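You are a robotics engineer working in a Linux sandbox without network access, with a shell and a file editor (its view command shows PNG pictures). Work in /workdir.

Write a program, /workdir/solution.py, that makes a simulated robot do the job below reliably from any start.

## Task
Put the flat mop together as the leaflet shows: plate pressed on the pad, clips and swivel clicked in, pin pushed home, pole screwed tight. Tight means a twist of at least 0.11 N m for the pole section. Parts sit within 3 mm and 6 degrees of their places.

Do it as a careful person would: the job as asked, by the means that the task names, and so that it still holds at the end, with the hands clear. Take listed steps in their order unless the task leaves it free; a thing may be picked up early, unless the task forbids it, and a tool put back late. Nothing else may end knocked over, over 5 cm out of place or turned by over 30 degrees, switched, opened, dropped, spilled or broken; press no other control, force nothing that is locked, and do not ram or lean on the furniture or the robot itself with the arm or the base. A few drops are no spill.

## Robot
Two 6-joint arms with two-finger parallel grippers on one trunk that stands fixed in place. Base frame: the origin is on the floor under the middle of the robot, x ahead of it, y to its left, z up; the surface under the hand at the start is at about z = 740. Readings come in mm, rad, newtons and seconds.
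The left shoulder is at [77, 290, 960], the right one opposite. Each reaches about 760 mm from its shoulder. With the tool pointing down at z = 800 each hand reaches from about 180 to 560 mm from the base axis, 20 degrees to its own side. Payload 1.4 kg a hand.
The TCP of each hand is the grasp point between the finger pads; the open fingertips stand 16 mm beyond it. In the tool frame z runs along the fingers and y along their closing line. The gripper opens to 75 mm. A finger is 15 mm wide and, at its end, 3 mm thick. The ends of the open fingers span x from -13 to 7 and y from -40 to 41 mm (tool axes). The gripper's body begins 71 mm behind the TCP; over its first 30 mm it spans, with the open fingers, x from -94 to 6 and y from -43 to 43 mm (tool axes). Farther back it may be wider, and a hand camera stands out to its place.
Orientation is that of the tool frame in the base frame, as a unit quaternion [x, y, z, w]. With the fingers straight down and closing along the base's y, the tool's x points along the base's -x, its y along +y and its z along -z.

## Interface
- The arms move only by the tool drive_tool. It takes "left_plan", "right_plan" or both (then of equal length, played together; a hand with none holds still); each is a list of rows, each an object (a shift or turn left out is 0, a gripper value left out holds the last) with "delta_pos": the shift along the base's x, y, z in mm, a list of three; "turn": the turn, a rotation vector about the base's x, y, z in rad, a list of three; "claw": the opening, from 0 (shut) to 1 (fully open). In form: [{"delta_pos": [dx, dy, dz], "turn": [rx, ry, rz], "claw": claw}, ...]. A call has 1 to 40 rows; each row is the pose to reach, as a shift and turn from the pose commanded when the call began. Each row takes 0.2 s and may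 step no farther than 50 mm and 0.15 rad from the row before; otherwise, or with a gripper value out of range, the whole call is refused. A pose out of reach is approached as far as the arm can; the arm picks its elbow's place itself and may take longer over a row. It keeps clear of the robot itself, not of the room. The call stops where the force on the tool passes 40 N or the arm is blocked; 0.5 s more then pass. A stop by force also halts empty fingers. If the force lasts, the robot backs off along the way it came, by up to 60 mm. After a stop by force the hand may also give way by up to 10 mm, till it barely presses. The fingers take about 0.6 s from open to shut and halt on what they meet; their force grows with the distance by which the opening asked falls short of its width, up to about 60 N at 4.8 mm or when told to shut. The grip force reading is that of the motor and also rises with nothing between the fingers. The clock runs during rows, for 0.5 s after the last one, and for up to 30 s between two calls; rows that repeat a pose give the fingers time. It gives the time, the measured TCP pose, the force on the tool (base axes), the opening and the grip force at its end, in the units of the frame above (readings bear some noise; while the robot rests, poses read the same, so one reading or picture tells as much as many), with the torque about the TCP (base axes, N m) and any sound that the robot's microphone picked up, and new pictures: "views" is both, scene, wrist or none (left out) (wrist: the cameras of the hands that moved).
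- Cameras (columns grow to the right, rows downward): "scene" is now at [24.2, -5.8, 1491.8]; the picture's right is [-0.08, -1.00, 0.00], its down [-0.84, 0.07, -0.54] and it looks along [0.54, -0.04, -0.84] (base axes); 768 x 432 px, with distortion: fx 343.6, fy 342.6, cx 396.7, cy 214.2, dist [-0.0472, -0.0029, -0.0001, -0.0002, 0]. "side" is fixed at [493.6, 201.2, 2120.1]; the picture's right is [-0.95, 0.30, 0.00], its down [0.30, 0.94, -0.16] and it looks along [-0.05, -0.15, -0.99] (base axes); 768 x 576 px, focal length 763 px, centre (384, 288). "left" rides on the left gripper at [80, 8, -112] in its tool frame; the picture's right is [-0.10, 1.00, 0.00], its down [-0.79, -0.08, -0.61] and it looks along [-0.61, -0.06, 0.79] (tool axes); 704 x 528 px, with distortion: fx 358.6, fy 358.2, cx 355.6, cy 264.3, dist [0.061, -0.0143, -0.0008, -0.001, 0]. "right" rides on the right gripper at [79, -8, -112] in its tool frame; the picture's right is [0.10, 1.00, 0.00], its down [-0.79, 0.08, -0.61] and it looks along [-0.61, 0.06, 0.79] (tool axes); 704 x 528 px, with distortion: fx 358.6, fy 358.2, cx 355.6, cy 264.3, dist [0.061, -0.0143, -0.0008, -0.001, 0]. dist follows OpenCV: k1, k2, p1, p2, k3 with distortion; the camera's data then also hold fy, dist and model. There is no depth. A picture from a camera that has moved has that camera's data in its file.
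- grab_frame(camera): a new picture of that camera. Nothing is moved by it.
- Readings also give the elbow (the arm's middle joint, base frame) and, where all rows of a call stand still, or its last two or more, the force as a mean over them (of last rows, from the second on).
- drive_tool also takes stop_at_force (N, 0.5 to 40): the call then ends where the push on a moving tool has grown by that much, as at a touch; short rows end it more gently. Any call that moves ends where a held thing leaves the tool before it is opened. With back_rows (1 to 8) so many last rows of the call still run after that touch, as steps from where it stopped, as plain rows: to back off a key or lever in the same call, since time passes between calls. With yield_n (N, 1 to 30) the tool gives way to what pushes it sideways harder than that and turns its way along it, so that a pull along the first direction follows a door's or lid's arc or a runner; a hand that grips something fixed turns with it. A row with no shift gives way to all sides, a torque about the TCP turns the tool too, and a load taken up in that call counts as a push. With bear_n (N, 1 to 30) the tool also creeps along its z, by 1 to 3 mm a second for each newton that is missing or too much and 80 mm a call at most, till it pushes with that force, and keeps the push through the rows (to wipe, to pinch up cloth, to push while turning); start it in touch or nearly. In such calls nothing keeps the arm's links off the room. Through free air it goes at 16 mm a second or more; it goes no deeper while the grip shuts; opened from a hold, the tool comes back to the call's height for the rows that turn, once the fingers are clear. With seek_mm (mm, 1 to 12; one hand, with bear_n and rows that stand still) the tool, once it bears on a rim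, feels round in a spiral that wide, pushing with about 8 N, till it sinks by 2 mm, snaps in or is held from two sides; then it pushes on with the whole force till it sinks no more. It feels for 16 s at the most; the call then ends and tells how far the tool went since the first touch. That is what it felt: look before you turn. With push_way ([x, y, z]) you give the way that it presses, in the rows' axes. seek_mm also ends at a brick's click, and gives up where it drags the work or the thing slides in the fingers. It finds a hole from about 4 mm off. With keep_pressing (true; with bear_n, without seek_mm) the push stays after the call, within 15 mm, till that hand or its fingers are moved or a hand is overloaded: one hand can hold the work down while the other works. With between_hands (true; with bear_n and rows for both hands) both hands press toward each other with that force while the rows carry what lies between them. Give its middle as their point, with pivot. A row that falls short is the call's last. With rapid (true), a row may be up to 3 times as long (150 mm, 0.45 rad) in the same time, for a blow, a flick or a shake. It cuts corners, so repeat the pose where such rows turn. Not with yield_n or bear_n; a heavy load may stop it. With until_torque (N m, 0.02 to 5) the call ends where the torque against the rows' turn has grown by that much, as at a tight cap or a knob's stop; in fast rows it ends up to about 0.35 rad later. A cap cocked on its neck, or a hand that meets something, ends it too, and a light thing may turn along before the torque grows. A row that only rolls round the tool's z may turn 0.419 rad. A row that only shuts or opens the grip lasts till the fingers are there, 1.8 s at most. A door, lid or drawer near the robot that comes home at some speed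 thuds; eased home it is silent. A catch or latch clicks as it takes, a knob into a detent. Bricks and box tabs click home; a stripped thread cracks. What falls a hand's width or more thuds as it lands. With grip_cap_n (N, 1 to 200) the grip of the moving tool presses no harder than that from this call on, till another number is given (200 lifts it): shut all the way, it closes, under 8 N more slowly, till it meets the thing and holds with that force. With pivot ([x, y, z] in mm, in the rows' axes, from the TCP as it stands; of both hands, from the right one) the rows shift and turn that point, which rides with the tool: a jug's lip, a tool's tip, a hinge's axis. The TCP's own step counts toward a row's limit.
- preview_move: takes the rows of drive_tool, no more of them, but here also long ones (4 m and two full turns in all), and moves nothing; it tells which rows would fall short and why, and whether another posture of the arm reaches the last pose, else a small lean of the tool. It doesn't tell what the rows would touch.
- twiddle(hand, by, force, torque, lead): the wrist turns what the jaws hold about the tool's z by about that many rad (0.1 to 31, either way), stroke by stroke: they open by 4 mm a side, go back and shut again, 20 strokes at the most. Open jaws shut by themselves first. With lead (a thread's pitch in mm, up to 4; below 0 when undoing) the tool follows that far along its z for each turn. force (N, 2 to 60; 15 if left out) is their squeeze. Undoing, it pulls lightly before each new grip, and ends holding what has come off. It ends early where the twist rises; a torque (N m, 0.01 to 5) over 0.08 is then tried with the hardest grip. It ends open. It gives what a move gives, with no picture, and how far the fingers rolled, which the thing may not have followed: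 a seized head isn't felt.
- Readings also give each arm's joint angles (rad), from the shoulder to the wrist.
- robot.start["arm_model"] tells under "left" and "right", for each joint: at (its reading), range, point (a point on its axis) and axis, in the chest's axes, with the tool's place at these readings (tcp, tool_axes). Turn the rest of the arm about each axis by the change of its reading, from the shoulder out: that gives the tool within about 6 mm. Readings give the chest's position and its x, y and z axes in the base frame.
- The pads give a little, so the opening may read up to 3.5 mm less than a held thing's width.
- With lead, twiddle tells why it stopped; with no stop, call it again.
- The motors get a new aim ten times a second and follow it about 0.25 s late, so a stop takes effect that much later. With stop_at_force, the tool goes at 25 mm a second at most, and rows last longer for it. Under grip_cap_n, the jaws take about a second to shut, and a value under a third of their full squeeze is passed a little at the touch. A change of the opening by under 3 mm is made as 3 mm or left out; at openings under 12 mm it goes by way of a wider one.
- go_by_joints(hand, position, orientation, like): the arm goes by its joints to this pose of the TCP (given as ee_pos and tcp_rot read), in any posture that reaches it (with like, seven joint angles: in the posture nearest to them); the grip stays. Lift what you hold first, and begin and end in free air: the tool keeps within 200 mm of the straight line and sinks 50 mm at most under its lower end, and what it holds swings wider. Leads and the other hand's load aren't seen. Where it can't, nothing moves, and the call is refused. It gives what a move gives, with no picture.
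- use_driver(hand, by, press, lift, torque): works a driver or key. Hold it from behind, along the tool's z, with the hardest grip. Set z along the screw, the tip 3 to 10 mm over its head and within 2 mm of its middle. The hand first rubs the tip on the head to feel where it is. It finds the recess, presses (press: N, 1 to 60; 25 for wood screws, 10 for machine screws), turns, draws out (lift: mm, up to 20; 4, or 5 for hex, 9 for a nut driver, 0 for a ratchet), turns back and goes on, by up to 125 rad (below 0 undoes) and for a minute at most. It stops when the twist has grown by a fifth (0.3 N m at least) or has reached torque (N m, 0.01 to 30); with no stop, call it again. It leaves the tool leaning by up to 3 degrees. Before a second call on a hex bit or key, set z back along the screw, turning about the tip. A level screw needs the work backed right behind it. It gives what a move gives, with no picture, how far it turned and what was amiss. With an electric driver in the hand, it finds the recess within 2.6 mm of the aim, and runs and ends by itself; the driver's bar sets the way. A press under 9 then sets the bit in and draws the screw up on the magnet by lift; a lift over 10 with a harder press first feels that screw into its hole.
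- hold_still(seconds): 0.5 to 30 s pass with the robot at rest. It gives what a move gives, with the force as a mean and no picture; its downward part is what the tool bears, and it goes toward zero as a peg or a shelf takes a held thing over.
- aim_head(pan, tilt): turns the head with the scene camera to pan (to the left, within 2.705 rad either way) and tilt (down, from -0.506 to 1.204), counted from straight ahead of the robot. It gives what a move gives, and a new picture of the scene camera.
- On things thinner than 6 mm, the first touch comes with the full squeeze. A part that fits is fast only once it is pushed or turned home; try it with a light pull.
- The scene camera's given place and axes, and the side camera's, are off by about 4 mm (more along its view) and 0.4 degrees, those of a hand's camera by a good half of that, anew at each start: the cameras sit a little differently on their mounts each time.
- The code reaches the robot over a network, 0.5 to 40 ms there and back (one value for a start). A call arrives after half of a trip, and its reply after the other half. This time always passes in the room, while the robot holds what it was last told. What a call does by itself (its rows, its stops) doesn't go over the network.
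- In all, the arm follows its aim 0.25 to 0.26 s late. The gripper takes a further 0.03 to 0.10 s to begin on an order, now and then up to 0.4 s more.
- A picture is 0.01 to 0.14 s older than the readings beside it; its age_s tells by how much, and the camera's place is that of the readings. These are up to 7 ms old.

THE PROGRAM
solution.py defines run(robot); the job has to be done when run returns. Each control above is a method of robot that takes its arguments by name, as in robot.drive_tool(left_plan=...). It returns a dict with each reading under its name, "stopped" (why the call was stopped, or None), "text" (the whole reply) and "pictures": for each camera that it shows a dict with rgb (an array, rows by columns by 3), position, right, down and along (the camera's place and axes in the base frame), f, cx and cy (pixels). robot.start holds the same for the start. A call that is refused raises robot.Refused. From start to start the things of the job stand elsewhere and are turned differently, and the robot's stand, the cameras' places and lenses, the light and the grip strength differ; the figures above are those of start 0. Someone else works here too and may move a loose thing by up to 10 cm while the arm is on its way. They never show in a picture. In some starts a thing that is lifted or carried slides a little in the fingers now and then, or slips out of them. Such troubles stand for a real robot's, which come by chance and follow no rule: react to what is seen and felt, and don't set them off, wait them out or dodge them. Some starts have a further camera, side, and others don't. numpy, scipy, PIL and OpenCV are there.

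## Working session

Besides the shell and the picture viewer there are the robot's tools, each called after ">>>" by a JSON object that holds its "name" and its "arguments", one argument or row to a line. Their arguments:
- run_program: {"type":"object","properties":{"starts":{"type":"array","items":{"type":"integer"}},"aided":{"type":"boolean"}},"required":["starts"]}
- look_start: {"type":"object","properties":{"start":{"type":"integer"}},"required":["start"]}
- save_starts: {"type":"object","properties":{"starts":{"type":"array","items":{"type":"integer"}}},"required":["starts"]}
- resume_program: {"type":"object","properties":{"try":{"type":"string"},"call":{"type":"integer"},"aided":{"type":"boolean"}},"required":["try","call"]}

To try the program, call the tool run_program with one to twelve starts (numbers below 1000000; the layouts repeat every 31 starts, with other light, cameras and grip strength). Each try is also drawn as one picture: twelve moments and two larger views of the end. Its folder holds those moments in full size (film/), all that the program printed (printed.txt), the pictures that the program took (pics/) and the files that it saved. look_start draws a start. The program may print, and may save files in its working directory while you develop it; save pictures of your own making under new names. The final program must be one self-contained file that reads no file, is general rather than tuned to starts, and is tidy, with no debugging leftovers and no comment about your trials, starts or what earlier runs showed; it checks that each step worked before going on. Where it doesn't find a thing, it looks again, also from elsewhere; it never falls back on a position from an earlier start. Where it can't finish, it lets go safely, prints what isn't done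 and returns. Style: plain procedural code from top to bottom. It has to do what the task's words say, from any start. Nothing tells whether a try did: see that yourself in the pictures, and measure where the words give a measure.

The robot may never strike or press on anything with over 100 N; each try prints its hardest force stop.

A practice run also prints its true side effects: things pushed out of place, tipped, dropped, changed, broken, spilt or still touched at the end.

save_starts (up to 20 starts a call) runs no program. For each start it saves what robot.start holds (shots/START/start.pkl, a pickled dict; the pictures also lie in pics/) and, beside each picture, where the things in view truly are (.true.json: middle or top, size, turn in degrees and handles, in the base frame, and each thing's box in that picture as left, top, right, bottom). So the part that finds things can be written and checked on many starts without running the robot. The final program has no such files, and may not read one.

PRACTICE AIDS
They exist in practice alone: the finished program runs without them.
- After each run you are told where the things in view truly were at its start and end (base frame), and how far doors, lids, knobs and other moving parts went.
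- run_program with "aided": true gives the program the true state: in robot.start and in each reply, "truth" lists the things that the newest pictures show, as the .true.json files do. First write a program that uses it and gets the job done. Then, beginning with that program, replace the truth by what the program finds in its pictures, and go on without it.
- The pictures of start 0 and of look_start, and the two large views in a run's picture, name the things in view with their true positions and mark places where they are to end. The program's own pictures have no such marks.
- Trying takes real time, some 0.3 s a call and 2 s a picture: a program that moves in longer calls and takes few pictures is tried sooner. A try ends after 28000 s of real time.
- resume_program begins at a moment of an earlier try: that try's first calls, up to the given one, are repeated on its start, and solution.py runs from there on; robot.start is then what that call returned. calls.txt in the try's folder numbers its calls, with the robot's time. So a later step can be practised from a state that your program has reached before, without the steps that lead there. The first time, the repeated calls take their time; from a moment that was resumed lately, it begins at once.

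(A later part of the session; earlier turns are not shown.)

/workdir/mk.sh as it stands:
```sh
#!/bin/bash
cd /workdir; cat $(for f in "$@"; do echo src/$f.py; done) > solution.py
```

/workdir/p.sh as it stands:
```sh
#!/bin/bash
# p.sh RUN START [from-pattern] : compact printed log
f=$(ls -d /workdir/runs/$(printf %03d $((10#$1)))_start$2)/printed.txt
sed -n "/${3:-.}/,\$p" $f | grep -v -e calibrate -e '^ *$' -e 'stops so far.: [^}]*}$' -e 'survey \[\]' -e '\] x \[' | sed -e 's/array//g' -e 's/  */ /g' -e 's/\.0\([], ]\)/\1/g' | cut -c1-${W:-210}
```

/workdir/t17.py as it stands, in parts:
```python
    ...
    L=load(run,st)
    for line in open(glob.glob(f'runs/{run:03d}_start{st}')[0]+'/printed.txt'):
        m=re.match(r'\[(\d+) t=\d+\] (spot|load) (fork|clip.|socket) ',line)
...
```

>>> {"name": "run_program", "arguments": {
  "starts": [0,7],
  "aided": true
}}

```text
start 0: the program ran to its end; ended at 443 s after 140 calls; force stops 0; side effects: none; picture: runs/032_start0/film.png
truly, at the start (base frame, mm): mop pad middle [515.0, -30.0, 744.0], turned -90.0 degrees; mop plate middle [352.0, -10.0, 752.0], turned -82.0 degrees; pole socket middle [485.0, -92.0, 791.0], turned -106.0 degrees; hinge pin middle [327.0, -330.0, 748.0], turned 114.0 degrees; end clip middle [396.0, 226.0, 751.0], turned 52.0 degrees; end clip middle [539.0, 362.0, 751.0], turned 51.0 degrees; swivel fork middle [476.0, 206.0, 753.0], turned 11.0 degrees; pole section middle [508.0, -353.0, 885.0], turned -101.0 degrees; mop parts holder middle [516.0, -313.0, 758.0], turned -101.0 degrees
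truly, at the end (base frame, mm): mop pad middle [515.0, -30.0, 744.0], turned -90.0 degrees; mop plate middle [352.0, -10.0, 752.0], turned -82.0 degrees; pole socket middle [485.0, -92.0, 791.0], turned -106.0 degrees; hinge pin middle [327.0, -330.0, 748.0], turned 114.0 degrees; end clip middle [396.0, 226.0, 751.0], turned 52.0 degrees; end clip middle [539.0, 362.0, 751.0], turned 51.0 degrees; swivel fork middle [476.0, 206.0, 753.0], turned 11.0 degrees; pole section middle [519.0, -344.0, 885.0], turned -101.0 degrees; mop parts holder middle [516.0, -312.0, 758.0], turned -101.0 degrees; mop leaflet middle [796.0, 7.0, 873.0], turned -96.0 degrees
                                                                                                                                                                                                                                                                                                                                                                                                                                                                                                                                                                                                                                                                                                                                                                                                                                                                                                                                                                                                                                                                                                                                                                                                                                                                                                                                                                                                                                                                                                                                                                                                                                                                                                                                                                                                    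                                                                                                                                                                                                                                                                                                                                                                                                                                                                                                                                                                                                                                                                                                                                                      
real time 212 cpu 2 calls 141 pictures 4

start 7: the program ran to its end; ended at 443 s after 137 calls; force stops 0; side effects: none; picture: runs/032_start7/film.png
truly, at the start (base frame, mm): mop pad middle [523.0, 58.0, 744.0], turned -83.0 degrees; mop plate middle [334.0, 76.0, 752.0], turned -90.0 degrees; pole socket middle [617.0, -258.0, 782.0], turned 143.0 degrees; hinge pin middle [350.0, -240.0, 748.0], turned 124.0 degrees; end clip middle [348.0, 302.0, 751.0], turned -155.0 degrees; end clip middle [484.0, 413.0, 751.0], turned 116.0 degrees; swivel fork middle [462.0, 308.0, 753.0], turned -179.0 degrees; pole section middle [499.0, -265.0, 885.0], turned -68.0 degrees; mop parts holder middle [484.0, -228.0, 758.0], turned -68.0 degrees
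truly, at the end (base frame, mm): mop pad middle [535.0, 68.0, 744.0], turned -80.0 degrees; mop plate middle [334.0, 76.0, 752.0], turned -90.0 degrees; pole socket middle [617.0, -258.0, 782.0], turned 143.0 degrees; hinge pin middle [350.0, -240.0, 748.0], turned 124.0 degrees; end clip middle [348.0, 302.0, 751.0], turned -155.0 degrees; end clip middle [484.0, 413.0, 751.0], turned 116.0 degrees; swivel fork middle [462.0, 308.0, 753.0], turned -179.0 degrees; pole section middle [491.0, -166.0, 885.0], turned -39.0 degrees; mop parts holder middle [476.0, -139.0, 758.0], turned -48.0 degrees
                                                                                                                                                                                                                                                                                                                                                                                                                                                                                                                                                                                                                                                                                                                                                                                                                                                                                                                                                                                                                                                                                                                                                                                                                                                                                                                                                                                                                                                                                                                                                                                                                                                                                                                                                                                                                                                                 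                                                                                                                                                                                                                                                                                                                                                                                                                                                                                                                                                                                                                                                                                         
real time 209 cpu 2 calls 138 pictures 4
```

```bash
cd /workdir && for s in 0 7; do W=170 ./p.sh 32 $s | grep -v route | cut -d']' -f2- | head -17; done
```

```text
 left R2 lat [0.8 0.7 1. 0.7 0.5 1. 0.3] z [ 0.8 0.3 -0.8 0.9 -0.4 -1.1 -0.3] c [-0. 0.2 -0.3 0.1 0. -0.1]
 left R3 lat [0.7 0.8 0.8 0.8 0.5 1. 1.9] z [ 0.2 -0. 0.4 1.6 0.4 0.1 -3. ] c [ 0. 0.3 -0.6 0.4 0. -0. ]
 left slow lat [1.7 0.6 1.3 0.4 0.3 0.7 0.7] z [-0. 1.1 2.2 -0.3 0.8 -0. -1.7] c [-0. 0.3 -0.3 0.2 0. -0. ]
 left fast lat [1.3 0.8 1. 0.9 0.8 0.7 0.8] z [-0.4 0.4 1.9 -0.3 1.9 1.1 -0.5] c [-0. 0.2 -0.2 0.1 -0. -0.1]
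 left R2 lat [0.3 1.1 0.4 0.7 0.4 0.7 0.7] z [ 1.4 0.1 -0.4 -0.3 -0. -0.3 -0. ] c [-0. 0.2 -0.2 0.1 0.1 -0.1]
 left R3 lat [0.4 0.6 0. 0.6 1. 0.4 0.4] z [ 1.6 -0.5 0.9 -0.3 -0.2 -0.2 -0.6] c [-0.1 0.3 -0.2 0.1 0. -0.1]
 left slow lat [1.2 0.7 0.9 0.7 0.3 0.1 0.3] z [ 0.2 -0.1 -0.4 0.4 -0.4 -0.6 0. ] c [-0.1 0.2 -0.3 0.2 -0. -0.1]
 left fast lat [0.6 0.3 0.7 0.7 1.4 0.1 1. ] z [ 0.2 -1. 0.5 0.8 0.6 -0.5 -1.3] c [-0.1 0.2 -0.3 0.3 0. -0.1]
 right R2 lat [1.6 0.5 0.9 0.7 0.8 0.7 0.8] z [-0.6 0.3 1.2 0.4 -0.8 0.1 0.8] c [-0. 0.1 -0.1 -0.1 0.1 -0.1]
 right R3 lat [1.3 0.4 1.3 1. 0.3 0.3 0.3] z [ 0.3 0.9 -0.2 -1.5 0.3 -1.2 0. ] c [ 0.1 0.2 -0.1 -0.1 0.1 -0.1]
 right slow lat [1.2 0.1 0.3 1.1 1.3 0.9 0.7] z [ 0.5 -0.3 0. 0.4 0.1 0.7 -0.1] c [ 0.1 0.1 0.1 -0.3 0. 0. ]
 right fast lat [0.2 1.1 0.8 0.7 0.4 1. 1.1] z [ 1.2 -0.3 0.1 -0.8 0.3 -0.5 -0.1] c [-0. 0.2 -0.1 -0.2 -0.1 -0.1]
 right R2 lat [1.2 0.3 0.5 0.1 0.6 0.8 0.9] z [ 0. 0.4 0.5 -0.6 -0.4 0.9 0.1] c [-0.1 0.2 -0.2 -0. -0. -0.1]
 right R3 lat [0.7 0.7 0.7 0.1 0.5 1.1 0.4] z [-0.2 -0.4 1.3 0.4 -0.9 0.3 -0.3] c [-0. 0.1 -0.1 -0. 0. -0.1]
 right slow lat [1. 0.6 0.5 0.3 0.6 0.5 0.8] z [ 0.5 -0.2 0.7 -0.3 -0.1 -0.4 0.4] c [ 0. 0.2 -0.1 0. 0. -0.1]
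 right fast lat [0.8 0.9 0.5 1.1 0.8 0.5 0. ] z [-0.2 0.1 0.8 0.6 1. 0.1 0.4] c [-0. -0. 0.2 -0.2 -0. -0.2]
real time 212 cpu 2 calls 141 pictures 4
 left R2 lat [1.1 0.5 2.2 0.7 0.8 0.9 0.4] z [ 1.1 -0.2 1.4 0.1 -2. 1.3 0.3] c [-0.1 0.2 -0.2 -0. 0. -0.2]
 left R3 lat [0.1 0.6 0.8 0.5 0.4 0.3 0.1] z [ 2.1 -1.2 -1.2 1. -0.4 0.4 2.2] c [ 0. 0.2 -0.1 -0. -0. -0.2]
 left slow lat [1.7 0.8 0.8 0.6 0.5 0.5 0.3] z [-1.9 2.1 -1.3 1.4 3.7 -0.4 0.6] c [-0.1 0.2 -0.4 0.1 -0.1 -0.2]
 left fast lat [0.9 1.3 1.9 1.5 0.7 0.8 0.9] z [ 2.6 -1. 0.8 -0.5 1.3 -1.9 -1.8] c [ 0. 0.4 -0.4 0.2 -0. -0.1]
 left R2 lat [0.5 0.7 1. 0.9 0.5 0.5 0.9] z [ 1. 1.5 -0.8 -0.8 -0.7 -1.6 0.5] c [ 0.1 0.2 -0.2 0.1 0.2 0. ]
 left R3 lat [0.8 1.5 0.9 0.8 0.8 1.4 1.4] z [ 0.6 0.6 0.7 -0.2 0.4 -0.7 0.7] c [-0. 0.3 -0.2 0. -0. -0.2]
 left slow lat [1. 0.1 0.2 0.6 0.7 0.3 1.2] z [ 0.8 0.2 0.9 -0.3 -0.7 1. -0.8] c [ 0. 0.3 -0.3 0. 0.1 -0. ]
 left fast lat [0.6 0.7 1.5 0.4 1.2 0.6 0.5] z [ 1.1 -0.6 0.5 0.6 1.3 -0. 0.5] c [ 0. 0.2 -0.1 0. 0. -0.2]
 right R2 lat [0.4 0.8 1.2 1. 0.9 0.8 0.7] z [-0.2 -1.7 1. 1.5 1.3 -0.3 -0.1] c [ 0. 0.1 -0. -0.2 0.1 0.1]
 right R3 lat [0.6 0.3 0.8 0.2 1.2 1. 0.8] z [-0.4 0. 0.8 1.6 -0.3 0.2 -0.5] c [ 0. 0.2 -0.2 0.1 0.2 0.1]
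 right slow lat [0.8 0.3 1. 0.8 0.3 1.1 1.5] z [ 0.6 0.8 -1.3 -0.5 -0.9 -0.4 0.1] c [-0.1 0.1 -0.1 -0.2 -0. 0. ]
 right fast lat [1.5 1.1 0.7 1.5 1.6 0.4 0.6] z [ 1.7 0.5 -1.2 -0.4 0. 0.1 -0.5] c [-0.1 0.2 -0.1 -0.2 -0.1 0. ]
 right R2 lat [0.5 0.7 0.4 1.1 1.2 0.5 0.2] z [ 1. 0. -0.1 0.5 -1.5 -0.1 -0.3] c [-0. 0.1 0.1 -0.1 0.1 -0. ]
 right R3 lat [1.3 1.5 1.7 0.6 0.9 0.8 0.3] z [ 0.4 0.1 1.1 -1.5 -1. 1.4 -0.2] c [ 0. -0. 0.1 -0.2 0.1 -0. ]
 right slow lat [1.2 0.5 0.4 0.7 0.8 0.3 0.7] z [ 0.4 -0.9 1.2 0.2 0.8 -0.4 0.4] c [-0. 0.2 -0.1 -0. 0.1 -0. ]
 right fast lat [0.7 1. 1.2 0.5 1.3 0.6 1.1] z [ 0.1 1.5 -0.2 0.2 -0.3 -1.1 0.9] c [-0. 0.1 0. -0. 0. -0.1]
real time 209 cpu 2 calls 138 pictures 4
```

```bash
cd /workdir && for f in runs/0*/printed.txt; do grep -H -B4 "REPLY.*left the tool" $f | grep -e gripped -e REPLY | sed -e 's/printed.txt//' -e 's/runs.//' | cut -c1-110; done | head -40; echo; for f in runs/0*/printed.txt; do grep -H "\] load " $f | sed -e 's/printed.txt//' -e 's/runs.//' -e 's/  */ /g' | awk '{s=$0; sub(/.*\[/,"",s); sub(/\]/,"",s); split(s,a," "); if (a[1]^2+a[2]^2+a[3]^2>6 || a[4]^2+a[5]^2+a[6]^2>16) print}' ; done | cut -c1-130 | head -30
```

```text
015_start13/-[135 t=209] gripped clip2 25.1 26
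015_start13/:[140 t=216] REPLY drive_tool stopped in row 1 (right hand): the held thing left the tool; the com
015_start3/-[140 t=221] gripped clip2 62.1 62
015_start3/:[143 t=225] REPLY drive_tool stopped in row 9 (right hand): the held thing left the tool; the comm
016_start16/-[27 t=60] gripped plate 40.2 40.6
016_start16/:[30 t=63] REPLY drive_tool stopped in row 6 (left hand): the held thing left the tool; the comman
016_start3/-[110 t=173] gripped clip2 25.1 26
016_start3/:[113 t=176] REPLY drive_tool stopped in row 7 (left hand): the held thing left the tool; the comma
016_start7/-[28 t=62] gripped plate 40.3 40.6
016_start7/:[31 t=65] REPLY drive_tool stopped in row 5 (left hand): the held thing left the tool; the command
018_start7/-[390 t=524] gripped pin 15.1 16
018_start7/:[393 t=529] REPLY drive_tool stopped in row 17 (right hand): the held thing left the tool; the com
026_start22/-[27 t=54] gripped plate 48.2 48.6
026_start22/:[30 t=57] REPLY drive_tool stopped in row 6 (right hand): the held thing left the tool; the comma
026_start7/-[195 t=254] gripped fork 25.5 26
026_start7/:[198 t=258] REPLY drive_tool stopped in row 9 (left hand): the held thing left the tool; the comma
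030_start12/:[601 t=799] REPLY drive_tool stopped in row 7 (right hand): the held thing left the tool; the com

015_start3/:[142 t=223] load clip2 0.56 34 [-2.68 -0. 1.39 -0.33 -3.04 0.12]
017_start16/:[31 t=69] load plate 0.79 123 [ 0.39 0.11 4.67 -0.1 -0.08 0.12]
017_start16/:[55 t=116] load plate 0.77 120 [ 0.58 0.16 5.77 -0.18 -0.09 -0.06]
017_start3/:[658 t=938] load fork 0.42 21 [-1.53 0.39 4.24 -0.6 8.89 -0.79]
017_start7/:[246 t=321] load fork 0.44 24 [-0.47 -1.08 2.15 1.23 6.74 0.89]
026_start13/:[302 t=410] load socket 0.69 73 [ 3.01 -0.35 3.34 0.38 -0.91 -0.59]
```

```bash
cd /workdir && cat > solution.py <<'E'
def run(robot):
    for plan in ([{"delta_pos": [10, 0, 0]}], [{"delta_pos": [0, -40 * k, 0]} for k in range(1, 7)], [{"delta_pos": [0, 0, 40 * k]} for k in range(1, 7)]):
        r = robot.preview_move(left_plan=plan)
        print({k: v for k, v in r.items() if k != 'pictures'})
    print(robot.preview_move(left_plan=[{"delta_pos": [0, -40 * k, 0], "claw": 0.3} for k in range(1, 3)], right_plan=[{"delta_pos": [0, 40 * k, 0]} for k in range(1, 3)]))
E
sed -n '/^def pose/,/^def level/p' src/a_kin.py | grep -A7 -e "^def pose" -e "^def shifted" | head -24; sed -n '/^def route/,$p' src/c_plan.py; grep -n "CRUISE" src/c_plan.py | head -3
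```

```text
def pose(R=None, p=None):
    R, p = np.eye(3) if R is None else np.asarray(R), np.zeros(3) if p is None else np.asarray(p)
    T = np.zeros(np.broadcast_shapes(R.shape[:-2], p.shape[:-1]) + (4, 4))
    T[..., :3, :3], T[..., :3, 3], T[..., 3, 3] = R, p, 1
    return T


def inv(T):
--
def shifted(T, d):
    return pose(T[..., :3, :3], T[..., :3, 3] + d)


def turned(T, v, about):
    R = rot(v)
    return pose(R @ T[:3, :3], about + R @ (T[:3, 3] - about))

def route(hand, goal, opening):
    """Joint readings along a clear way to a posture: up, across and down again. A load stays low and over the table."""
    start, load = S["q"][hand], S["load"][hand]

    def room(q, floor=TABLE):
        return clearance(hand, q, opening, load, floor=floor)

    def rise(q, height):
        T, least = tool_at(hand, q), min(6.0, room(q)[0]) - 1.5
        local = np.vstack([hand_balls(hand, opening)] + ([load_balls(*load)] if load else []))
        missing = height - (apply(T, local[:, :3])[:, 2] - local[:, 3]).min()
        for way in (UP, -T[:3, 2], unit(UP + 0.5 * EX), unit(UP - 0.5 * T[:3, 2] * (1, 1, 0))):
            up = straight(hand, T, shifted(T, way * max(missing, 0) / max(way[2], 0.5)))
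            if up is not None and room(up).min() > least:
                return up
        return q[None]

    direct = link(hand, start, goal)
    if np.linalg.norm(tool_at(hand, direct)[:, :3, 3] - tool_at(hand, goal)[:3, 3], axis=1).max() < 90:
        gap = room(direct)
        if gap.min() > min(10.0, gap[0] - 1, gap[-1] - 1):
            return direct
    ways = [(CRUISE + 14, 22, 100, 40), (CRUISE + 14, 10, 60, 120), (CRUISE + 70, 10, 40, 120), (TABLE, 10, 0, 150), (TABLE, 6, -500, 250)]
    if load:
        ways = [(height, 15, 100, tries) for tries in (0, 40) for height in (TABLE + 45, CRUISE + 5, CRUISE + 40)] + ways[1:]
    for height, margin, inside, tries in ways:
        up, down, floor = rise(start, height), rise(goal, height)[::-1], max(TABLE, min(height, CRUISE + 14) - 26)
        ends = np.array([up[-1], down[0]])
        spare, tips = room(ends, floor), tool_at(hand, ends)[:, :3, 3]

        def free(q):
            from_ends = np.linalg.norm(q[:, None] - ends, axis=2)
            wrist, T = chain(hand, q)[3] - arm_base(hand), tool_at(hand, q)
            ahead = wrist[:, 0] * np.cos(q[:, 0]) - SIDE[hand] * wrist[:, 1] * np.sin(q[:, 0])
            ok = (room(q, floor) > np.minimum(margin, (np.minimum(spare, margin) - 1 + 25 * from_ends).min(1))) & (ahead > 70) & (wrist[:, 2] < 420)
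            if load and inside > -500:
                ok &= (table_margin(T[:, :3, 3]) > min(inside, table_margin(tips).min() - 10)) & (T[:, 2, 3] < tips[:, 2].max() + 170 - inside)
            return ok

        corners = connect(hand, ends[0], ends[1], free, tries) if spare.min() > -3 or floor == TABLE else None
        if corners:
            note('route', height, margin, inside, len(corners)) if load else None
            return np.vstack([up] + [link(hand, p, r) for p, r in zip(corners, corners[1:])] + [down])
    raise Trouble(f"no clear way for the {hand} arm")
7:CRUISE = 812.0
198:    ways = [(CRUISE + 14, 22, 100, 40), (CRUISE + 14, 10, 60, 120), (CRUISE + 70, 10, 40, 120), (TABLE, 10, 0, 150), (TABLE, 6, -500, 250)]
200:        ways = [(height, 15, 100, tries) for tries in (0, 40) for height in (TABLE + 45, CRUISE + 5, CRUISE + 40)] + ways[1:]
```

>>> {"name": "run_program", "arguments": {
  "starts": [0],
  "aided": true
}}

```text
start 0: the program ran to its end; ended at 0 s after 4 calls; force stops 0; side effects: none; picture: runs/033_start0/film.png
truly, at the start (base frame, mm): mop pad middle [515.0, -30.0, 744.0], turned -90.0 degrees; mop plate middle [352.0, -10.0, 752.0], turned -82.0 degrees; pole socket middle [485.0, -92.0, 791.0], turned -106.0 degrees; hinge pin middle [327.0, -330.0, 748.0], turned 114.0 degrees; end clip middle [396.0, 226.0, 751.0], turned 52.0 degrees; end clip middle [539.0, 362.0, 751.0], turned 51.0 degrees; swivel fork middle [476.0, 206.0, 753.0], turned 11.0 degrees; pole section middle [508.0, -353.0, 885.0], turned -101.0 degrees; mop parts holder middle [516.0, -313.0, 758.0], turned -101.0 degrees
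truly, at the end (base frame, mm): mop pad middle [515.0, -30.0, 744.0], turned -90.0 degrees; mop plate middle [352.0, -10.0, 752.0], turned -82.0 degrees; pole socket middle [485.0, -92.0, 791.0], turned -106.0 degrees; hinge pin middle [327.0, -330.0, 748.0], turned 114.0 degrees; end clip middle [396.0, 226.0, 751.0], turned 52.0 degrees; end clip middle [539.0, 362.0, 751.0], turned 51.0 degrees; swivel fork middle [476.0, 206.0, 753.0], turned 11.0 degrees; pole section middle [508.0, -353.0, 885.0], turned -101.0 degrees; mop parts holder middle [516.0, -313.0, 758.0], turned -101.0 degrees
, 362.0, 751.0], 'size': [26.0, 62.0, 22.0], 'yaw': 51.0, 'tilt': 0, 'foot_top_z': [740.0, 762.0]}, {'name': 'swivel fork', 'centre': [476.0, 206.0, 753.0], 'size': [34.0, 26.0, 51.0], 'yaw': 11.0, 'tilt': 90, 'foot_top_z': [740.0, 766.0]}, {'name': 'pole section', 'centre': [508.0, -353.0, 885.0], 'size': [28.0, 28.0, 266.0], 'yaw': -101.0, 'tilt': 0, 'foot_top_z': [752.0, 1018.0]}, {'name': 'mop parts holder', 'centre': [516.0, -313.0, 758.0], 'size': [150.0, 80.0, 36.0], 'yaw': -101.0, 'tilt': 0, 'foot_top_z': [740.0, 776.0]}]}
{'stopped': None, 'text': 'left hand would fall short: row 2 (row 2: the arm would meet the other arm; short by 30.0 mm and 0.0 rad; another posture of the arm reaches the last pose)\nright hand would fall short: row 2 (row 2: the arm would meet the other arm; short by 20.0 mm and 0.0 rad; another posture of the arm reaches the last pose)', 'left hand would fall short': 'row 2 (row 2: the arm would meet the other arm; short by 30.0 mm and 0.0 rad; another posture of the arm reaches the last pose)', 'right hand would fall short': 'row 2 (row 2: the arm would meet the other arm; short by 20.0 mm and 0.0 rad; another posture of the arm reaches the last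 pose)', 'truth': [{'name': 'mop pad', 'centre': [515.0, -30.0, 744.0], 'size': [350.0, 115.0, 9.0], 'yaw': -90.0, 'tilt': 0, 'foot_top_z': [740.0, 749.0]}, {'name': 'mop plate', 'centre': [352.0, -10.0, 752.0], 'size': [330.0, 95.0, 24.0], 'yaw': -82.0, 'tilt': 0, 'foot_top_z': [740.0, 764.0]}, {'name': 'pole socket', 'centre': [485.0, -92.0, 791.0], 'size': [29.0, 29.0, 84.0], 'yaw': -106.0, 'tilt': 0, 'foot_top_z': [749.0, 833.0]}, {'name': 'hinge pin', 'centre': [327.0, -330.0, 748.0], 'size': [16.0, 53.0, 16.0], 'yaw': 114.0, 'tilt': 0, 'foot_top_z': [740.0, 756.0]}, {'name': 'end clip', 'centre': [396.0, 226.0, 751.0], 'size': [26.0, 62.0, 22.0], 'yaw': 52.0, 'tilt': 0, 'foot_top_z': [740.0, 762.0]}, {'name': 'end clip', 'centre': [539.0, 362.0, 751.0], 'size': [26.0, 62.0, 22.0], 'yaw': 51.0, 'tilt': 0, 'foot_top_z': [740.0, 762.0]}, {'name': 'swivel fork', 'centre': [476.0, 206.0, 753.0], 'size': [34.0, 26.0, 51.0], 'yaw': 11.0, 'tilt': 90, 'foot_top_z': [740.0, 766.0]}, {'name': 'pole section', 'centre': [508.0, -353.0, 885.0], 'size': [28.0, 28.0, 266.0], 'yaw': -101.0, 'tilt': 0, 'foot_top_z': [752.0, 1018.0]}, {'name': 'mop parts holder', 'centre': [516.0, -313.0, 758.0], 'size': [150.0, 80.0, 36.0], 'yaw': -101.0, 'tilt': 0, 'foot_top_z': [740.0, 776.0]}], 'pictures': {}}
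```

```bash
cd /workdir; wc -l src/*.py; cat b.sh; cat src/e_robot.py
```

```text
   211 src/a_kin.py
   106 src/b_parts.py
    86 src/b_shapes.py
   219 src/c_plan.py
   193 src/d_vision.py
    40 src/e1.py
    43 src/e2.py
    32 src/e3.py
    35 src/e4.py
    26 src/e5.py
    43 src/e6.py
    33 src/e7.py
    70 src/e8.py
    32 src/e9.py
   242 src/e_robot.py
   211 src/f_see.py
   267 src/g_find.py
   183 src/h_grasp.py
   183 src/i_handle.py
   326 src/j_steps.py
   140 src/old_kin.py
    99 src/x_dev.py
    21 src/x_dog.py
    71 src/x_log.py
  2912 total
#!/bin/bash
cd /workdir; ./mk.sh a_kin b_shapes b_parts c_plan d_vision e_robot f_see g_find h_grasp i_handle j_steps x_dog x_log "$@"; python3 -m py_compile solution.py && python3 -m pyflakes solution.py 2>/dev/null | head


# ---------------------------------------------------------------- moving the arms
# The arms are commanded by joint angles, which are turned into rows of the nominal tool pose.


def call(control, **arguments):
    reply = getattr(S["robot"], control)(**arguments)
    take_readings(reply)
    return reply


def read_pose(reply, hand):
    return pose(Rotation.from_quat(reply[hand + "_tcp_rot"]).as_matrix(), reply[hand + "_ee_pos"])


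def take_readings(reply):
    for hand in HANDS:
        if hand + "_ee_pos" in reply:
            S["read"][hand] = read_pose(reply, hand)
            S["q"][hand] = (np.delete(reply[hand + "_joint angles"], 2) + nominal_joints(hand, S["read"][hand])[0]) / 2
            S["opening"][hand] = reply[hand + "_opening"]
            S["force"][hand] = np.array(reply[hand + "_contact_force"])
            S["torque"][hand] = np.array(reply[hand + "_wrist_torque"])
            if S["load"][hand]:
                put(S["load"][hand][0], tool(hand) @ S["load"][hand][1])
    S["sounds"] += [str(reply["heard"])] if reply.get("heard") else []


def put(name, T):
    """Note where a thing is; what sits on the plate goes with it."""
    S["at"][name] = T
    if name == "plate":
        for part, seat in S["seat"].items():
            S["at"][part] = T @ seat


def holder_of(name):
    return next((hand for hand in HANDS if S["load"][hand] and S["load"][hand][0] == name), None)


def tool(hand):
    return tool_at(hand, S["q"][hand])


def send(plans, **options):
    """Play joint rows {hand: (rows, opening)}; an opening of None holds the grip."""
    length = max(len(rows) for rows, _ in plans.values())
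    for first in range(0, length, 40):
        arguments, ends = {}, {}
        for hand, (rows, opening) in plans.items():
            part = np.asarray(rows)[np.minimum(np.arange(first, min(first + 40, length)), len(rows) - 1)]
            steps = [twist(T, S["aim"][hand]) for T in chain(hand, part)[4]]
            grip = {} if opening is None else {"claw": float(np.clip(opening / 75, 0, 1))}
            arguments[hand + "_plan"] = [{"delta_pos": d[:3].tolist(), "turn": d[3:].tolist(), **grip} for d in steps]
            ends[hand] = part[-1]
        reply = call("drive_tool", **arguments, **options)
        short = [str(value) for key, value in reply.items() if "out of reach" in key]
        for hand in plans:
            S["cmd"][hand] = S["q"][hand] if reply["stopped"] or short else ends[hand]
            S["aim"][hand] = chain(hand, S["cmd"][hand])[4]
        if reply["stopped"] or short:
            raise Trouble(reply["stopped"] or short[0])


def timed(hand, path, speed):
    """Rows that follow a joint path from the present command at `speed` mm a row, easing in and out."""
    path = np.vstack([S["cmd"][hand], path])
    path = np.vstack([between(a, b, 0.02) for a, b in zip(path, path[1:])])
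    T = chain(hand, path)[4]
    turn = np.arccos(np.clip((np.einsum("nij,nij->n", T[1:, :3, :3], T[:-1, :3, :3]) - 1) / 2, -1, 1))
    cost = np.maximum(np.linalg.norm(np.diff(T[:, :3, 3], axis=0), axis=1) / speed, turn / min(0.14, speed / 250))
    length = np.r_[0, np.cumsum(np.maximum(cost, np.abs(np.diff(path, axis=0)).max(1) / 0.16) + 1e-9)]
    n = math.ceil(length[-1] + 1.5)
    pace = np.minimum(1, 0.4 * np.minimum(np.arange(1, n + 1), np.arange(n, 0, -1)))
    if pace.sum() < length[-1]:
        pace = np.insert(pace, n // 2, 1.0)
    at = np.cumsum(pace) * length[-1] / pace.sum()
    return np.column_stack([np.interp(at, length, path[:, j]) for j in range(6)])


def follow(hand, path, speed=40.0, opening=None, rest=0):
    rows = timed(hand, path, speed)
    send({hand: (np.vstack([rows] + [rows[-1]] * rest), opening)})


WEIGHTS = {"plate": 2.0, "pole": 0.8}
PARK = np.array([-1.5, -0.25, 1.5, 1.25, math.pi / 2, 0.0])


def park(hand):
    S["busy"].discard(hand)
    if np.abs(S["q"][hand] - PARK).max() > 0.1:
        follow(hand, route(hand, PARK, S["opening"][hand]), 42.0)


def travel(hand, goal, opening=None):
    """Go to a posture by a clear way; the other arm makes room first, unless it has work there."""
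    if OTHER[hand] not in S["busy"]:
        park(OTHER[hand])
    path = route(hand, goal, max(S["opening"][hand], opening or 0))
    follow(hand, led(hand, path), 28.0 if S["load"][hand] else 42.0, opening, rest=1)
    if np.linalg.norm(tool(hand)[:3, 3] - tool_at(hand, goal)[:3, 3]) > 25:
        raise Trouble(f"the {hand} arm didn't get to its place")


def give(hand, q, force, moment=(0, 0, 0)):
    """How far the joints' command has to lead for the tool to push (N) and twist (N m) like this."""
    return jacobian(hand, q).T @ np.r_[np.asarray(force) / 1000, moment] / STIFFNESS


def sag(hand, q):
    return give(hand, q, UP * WEIGHTS.get(S["load"][hand][0], 0.0)) if S["load"][hand] else np.zeros(6)


def led(hand, path):
    """Commands that make the joints follow a path in spite of their friction and the load."""
    lift, last, rows = sag(hand, path[-1]), S["q"][hand], []
    lag = np.clip(S["cmd"][hand] - last - lift, -1.4 * FRICTION, 1.4 * FRICTION)
    for q in path:
        moving = np.abs(q - last) > 0.007
        lag, last = np.where(moving, 0.85 * np.sign(q - last) * FRICTION, lag), np.where(moving, q, last)
        rows.append(q + lift + lag)
    return np.array(rows)


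def posture(hand, T):
    q, ok = joints_for(hand, T, 0.0)
    if not ok:
        raise Trouble(f"out of the {hand} arm's reach")
    return q


def miss(hand, T):
    return np.linalg.norm(twist(T, tool(hand)) * (1, 1, 0.6, 40, 40, 40))


def slide(hand, T, speed=10.0, opening=None, free=True):
    """Move the tool along a straight line."""
    path = straight(hand, tool(hand), T, speed)
    if path is None:
        raise Trouble(f"no straight way for the {hand} arm")
    if len(path) > 2:
        path = np.insert(path, -1, 0.3 * path[-2] + 0.7 * path[-1], axis=0)
    send({hand: (led(hand, path[1:]), opening)})
    if free and miss(hand, T) > 14:
        raise Trouble(f"something is in the {hand} hand's way")


def reach(hand, T, tolerance=0.7, tries=8, speed=10.0):
    """Bring the tool to a pose in free air, correcting by the readings."""
    if miss(hand, T) > 3.5:
        slide(hand, T, speed)
    goal = posture(hand, T)
    rest = goal + sag(hand, goal)
    for _ in range(tries):
        if miss(hand, T) < tolerance:
            break
        aim = np.clip(S["cmd"][hand] + 0.85 * (goal - S["q"][hand]), rest - 3 * FRICTION, rest + 3 * FRICTION)
        send({hand: (np.linspace(S["cmd"][hand], np.clip(aim, Q_LOW + 0.005, Q_HIGH - 0.005), 3)[1:], None)})
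    return miss(hand, T)


def advance(hand, shift, rows=2):
    """Move the command on by a small shift, leaving the joints' lag as it is."""
    step = posture(hand, shifted(tool(hand), shift)) - S["q"][hand]
    send({hand: (np.linspace(S["cmd"][hand], S["cmd"][hand] + step, rows + 1)[1:], None)})


def close_in(hand, T, way, tolerance):
    """Bring the tool along a straight way to just short of a pose; whenever it strays, it starts anew."""
    lead = np.zeros(3)
    for attempt in range(8):
        if attempt or (T[:3, 3] - tool(hand)[:3, 3]) @ way < 11:
            slide(hand, shifted(T, lead - 17 * way))
        slide(hand, shifted(T, lead - 6.5 * way), 4.0)
        for _ in range(8):
            off = T[:3, 3] - tool(hand)[:3, 3]
            aside = off - (off @ way) * way
            if np.linalg.norm(aside) > tolerance + 0.04 * attempt ** 2 + 0.2 * max(0, off @ way - 4):
                break
            if off @ way < 3:
                note('close_in', attempt, aside, off @ way)
                return
            advance(hand, 2 * way + 0.5 * aside)
        lead += aside / (attempt + 1.5)
    raise Trouble(f"the {hand} hand doesn't keep its line")


def set_grip(hand, opening, **options):
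    send({hand: (np.array([S["cmd"][hand]] * 3), opening)}, **options)


def lean(hand, T, force, moment=(0, 0, 0), ramp=4.0, hold=2):
    """The rows that ask for a pose and, on top of it, a push (N) and a twist (N m) at the tool's point."""
    q = posture(hand, T)
    lead = give(hand, q, force, moment)
    d = twist(*chain(hand, np.array([q + lead, q]))[4])
    lead /= max(1, np.linalg.norm(d[:3]) / MOST_LEAD[0], np.linalg.norm(d[3:]) / MOST_LEAD[1])
    goal = np.clip(q + sag(hand, q) + lead + np.clip(lead, -FRICTION, FRICTION), Q_LOW + 0.005, Q_HIGH - 0.005)
    A, B = chain(hand, np.array([S["cmd"][hand], goal]))[4]
    d = twist(B, A)
    count = math.ceil(max(1, np.linalg.norm(d[:3]) / (2 * ramp), np.linalg.norm(d[3:]) / (0.015 * ramp)))
    return np.vstack([np.linspace(S["cmd"][hand], goal, count + 1)[1:]] + [goal] * hold)


def press(hand, T, force, moment=(0, 0, 0), ramp=4.0, hold=2):
    send({hand: (lean(hand, T, force, moment, ramp, hold), None)})


def clear_the_view():
    """Raise both hands above everything and swing the arms out to the sides."""
    for stage in ("up", "out"):
        plans = {}
        for hand in HANDS:
            T = tool(hand)
            if stage == "up":
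                out = unit((T[:3, 3] - arm_base(hand)) * (1, 1, 0))
                goal = turned(shifted(T, UP * (1085 - T[2, 3])), np.cross(out, UP) * 0.6, T[:3, 3] * (1, 1, 0) + 1085 * UP)
                d = twist(goal, T)
                path = joints_for(hand, np.array([nudged(T, d * np.r_[[k] * 3, [k ** 1.5] * 3]) for k in np.linspace(0.1, 1, 10)]))[0]
                path = np.clip(path, Q_LOW + 0.02, Q_HIGH - 0.02)
            else:
                path = [np.r_[S["q"][hand][0], PARK[1:]], PARK]
            plans[hand] = (timed(hand, path, 40.0), 75.0)
        send(plans)


def begin(robot):
    degree = math.radians(1)
    mean = np.r_[0, 0, 0, np.array([0, -0.3, 0, 0.35, 0.3, 0, 0, 0, 0.03, 0.02, 0.7]) * degree]
    spread = np.diag(np.r_[1, 1, 1, np.array([0.2, 0.3, 0.6, 0.5, 0.5, 2.5, 2.5, 2, 0.03, 0.06, 0.2]) * degree] ** 2)
    shared = np.diag(np.r_[10, 10, 1.5, np.zeros(11)] ** 2)
    S.clear()
    S.update(robot=robot, at={}, seat={}, sounds=[], seen=set(), upset=set(), busy=set(), rng=np.random.default_rng(0), table=(pose(None, (450, 0, TABLE)), np.array([200.0, 450.0])),
             x=np.r_[mean, mean, 0, 0, 0], P=block_diag(np.block([[spread + shared, shared], [shared, spread + shared]]), np.eye(3)),
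             **{key: {} for key in ("read", "q", "opening", "force", "torque", "gain", "mount", "used", "width")},
             load=dict.fromkeys(HANDS))
    take_readings(robot.start)
    S["aim"], S["cmd"] = dict(S["read"]), dict(S["q"])
    for hand in HANDS:
        S["mount"][hand] = inv(S["read"][hand]) @ camera_pose(robot.start["pictures"][hand])
```

```bash
cd /workdir; cat src/e7.py; cat src/e6.py; cat src/e5.py
```

```text
def run(robot):
    start_dog(); robot = Spy(robot); begin(robot)
    try:
        clear_the_view()
        rng = np.random.default_rng(1)
        for hand, P, tilt in (('left', (358, -147, 870), 25), ('left', (450, 140, 860), 8), ('right', (405, 30, 880), 38), ('right', (360, -110, 860), 5)):
            out = unit((np.array(P) - arm_base(hand)) * (1, 1, 0))
            R = spin(2, math.atan2(out[1], out[0])) @ spin(1, -math.radians(tilt)) @ spin(2, 0.5) @ TOOL_DOWN
            T0 = pose(R, P)
            travel(hand, posture(hand, shifted(T0, 20 * UP)), 30.0)
            def err(T):
                return twist(tool(hand), T)[:3]
            for name, speed, run_up, top in (('R2', 2.0, 2.0, 18), ('R3', 2.0, 3.2, 18), ('slow', 1.0, 2.5, 16), ('fast', 3.5, 2.5, 21)):
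                T = shifted(T0, rng.uniform(-6, 6, 3))
                reach(hand, shifted(T, 12 * UP), 3, 1)
                goal = posture(hand, T); d = (posture(hand, shifted(T, -5 * UP)) - posture(hand, shifted(T, 5 * UP))) / 10
                c = np.zeros(6); res = []
                def rows(end):
                    z = np.r_[np.linspace(-8, -top, 3), -top, np.arange(speed - top, end + 0.1, speed), end]
                    r = goal + c + z[:, None] * d + np.sign(d) * FRICTION * np.clip((z[:, None] + top - 3) / 3, -1, 1)
                    return r + np.sign(d) * np.maximum(0, run_up * FRICTION - 12 * np.abs(d)) * np.clip((z[:, None] + top - 12) / 12, -1, 0)
                for k in range(7):
                    send({hand: (rows(0), None)})
                    res.append(err(T))
                    c += (goal - S['q'][hand]) / (k + 1.3)
                res = np.array(res)
                note(hand, name, 'lat', np.linalg.norm(res[:, :2], axis=1).round(1), 'z', res[:, 2].round(1), 'c', np.degrees(c).round(1))
    except Trouble as e:
        note('TROUBLE', e)
    finally:
        finish()


def arc(hand, T, point, angle):
    """The postures in which the tool goes round a point by an angle, as far as it can."""
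    q, ok = joints_for(hand, orbit(T, point, np.linspace(0, angle, math.ceil(abs(angle) / 0.09) + 1)[1:]), 0.06)
    return q[:np.cumprod(ok).sum()]


def swing(hand, path, force=0 * UP, opening=None):
    rows = led(hand, path) + [give(hand, q, force) for q in path]
    send({hand: (np.vstack([timed(hand, rows[:1], 20.0), rows[1:], rows[-1]]), opening)})


def run(robot):
    start_dog(); robot = Spy(robot); resume_state(robot)
    try:
        hand = 'right'; other = 'left'
        S['busy'].discard(other); park(other)
        point = S['at']['socket'][:3, 3]
        for k in range(14):
            path = arc(hand, tool(hand), point, 2.2)
            for part in np.array_split(path, 1 if k < 7 else 3):
                swing(hand, part, -3 * UP)
                head_view()
                note('stroke', k, len(part), S['force'][hand], S['torque'][hand], S['sounds'], np.degrees(part[-1] - S['q'][hand]).round(1), truly('section', 'socket', 'plate'))
            press(hand, tool(hand), 0 * UP)
            S['load'][hand] = None
            set_grip(hand, 56.0)
            hand_view(hand)
            swing(hand, arc(hand, tool(hand), point, -2.2))
            head_view()
            r = spot(hand_view(hand), 'pole')
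            note('back', truly('section', 'socket', 'plate'), r and apply(inv(tool(hand)) @ r['T'], 239 * UP))
            if r:
                c = apply(r['T'], 239 * UP)
                reach(hand, shifted(tool(hand), c - apply(tool(hand), 7 * UP)), 1.0, 3)
                point = apply(tool(hand), 7 * UP)
            set_grip(hand, 0.0)
            note('grip', S['opening'][hand], point)
    except Trouble as e:
        note('TROUBLE', e)
    finally:
        finish()


def run(robot):
    start_dog(); robot = Spy(robot); begin(robot)
    try:
        prepare()
        attempt(lay_plate)
        attempt(move_to_bench)
        seat = attempt(push_in, "clip1", SEATS["clip"], 8)
        attempt(push_in, "clip2", [T for T in SEATS["clip"] if T[0, 3] * seat[0, 3] < 0], 8)
        attempt(push_in, "fork", SEATS["fork"], 20.5)
        attempt(push_in, "socket", SEATS["socket"], 26, False)
        note('STEP pin')
        push_pin()
        note('STEP pole')
        inspect("plate")
        hand, goal = fetch("pole", lambda: twins("pole", S["at"]["plate"] @ SEATS["pole"][0]), 45)
        carry(hand, shifted(goal, 45 * UP))
        note('STEP watch')
        for slope in ((15, 25), (35, 50)):
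            watch(hand, goal[:3, 3] + 35 * UP, "pole", -EY, (150, 200), slope)
            hand_view(OTHER[hand]); note(truly('section', 'socket'))
    except Trouble as e:
        note('TROUBLE', e)
    finally:
        finish()
```

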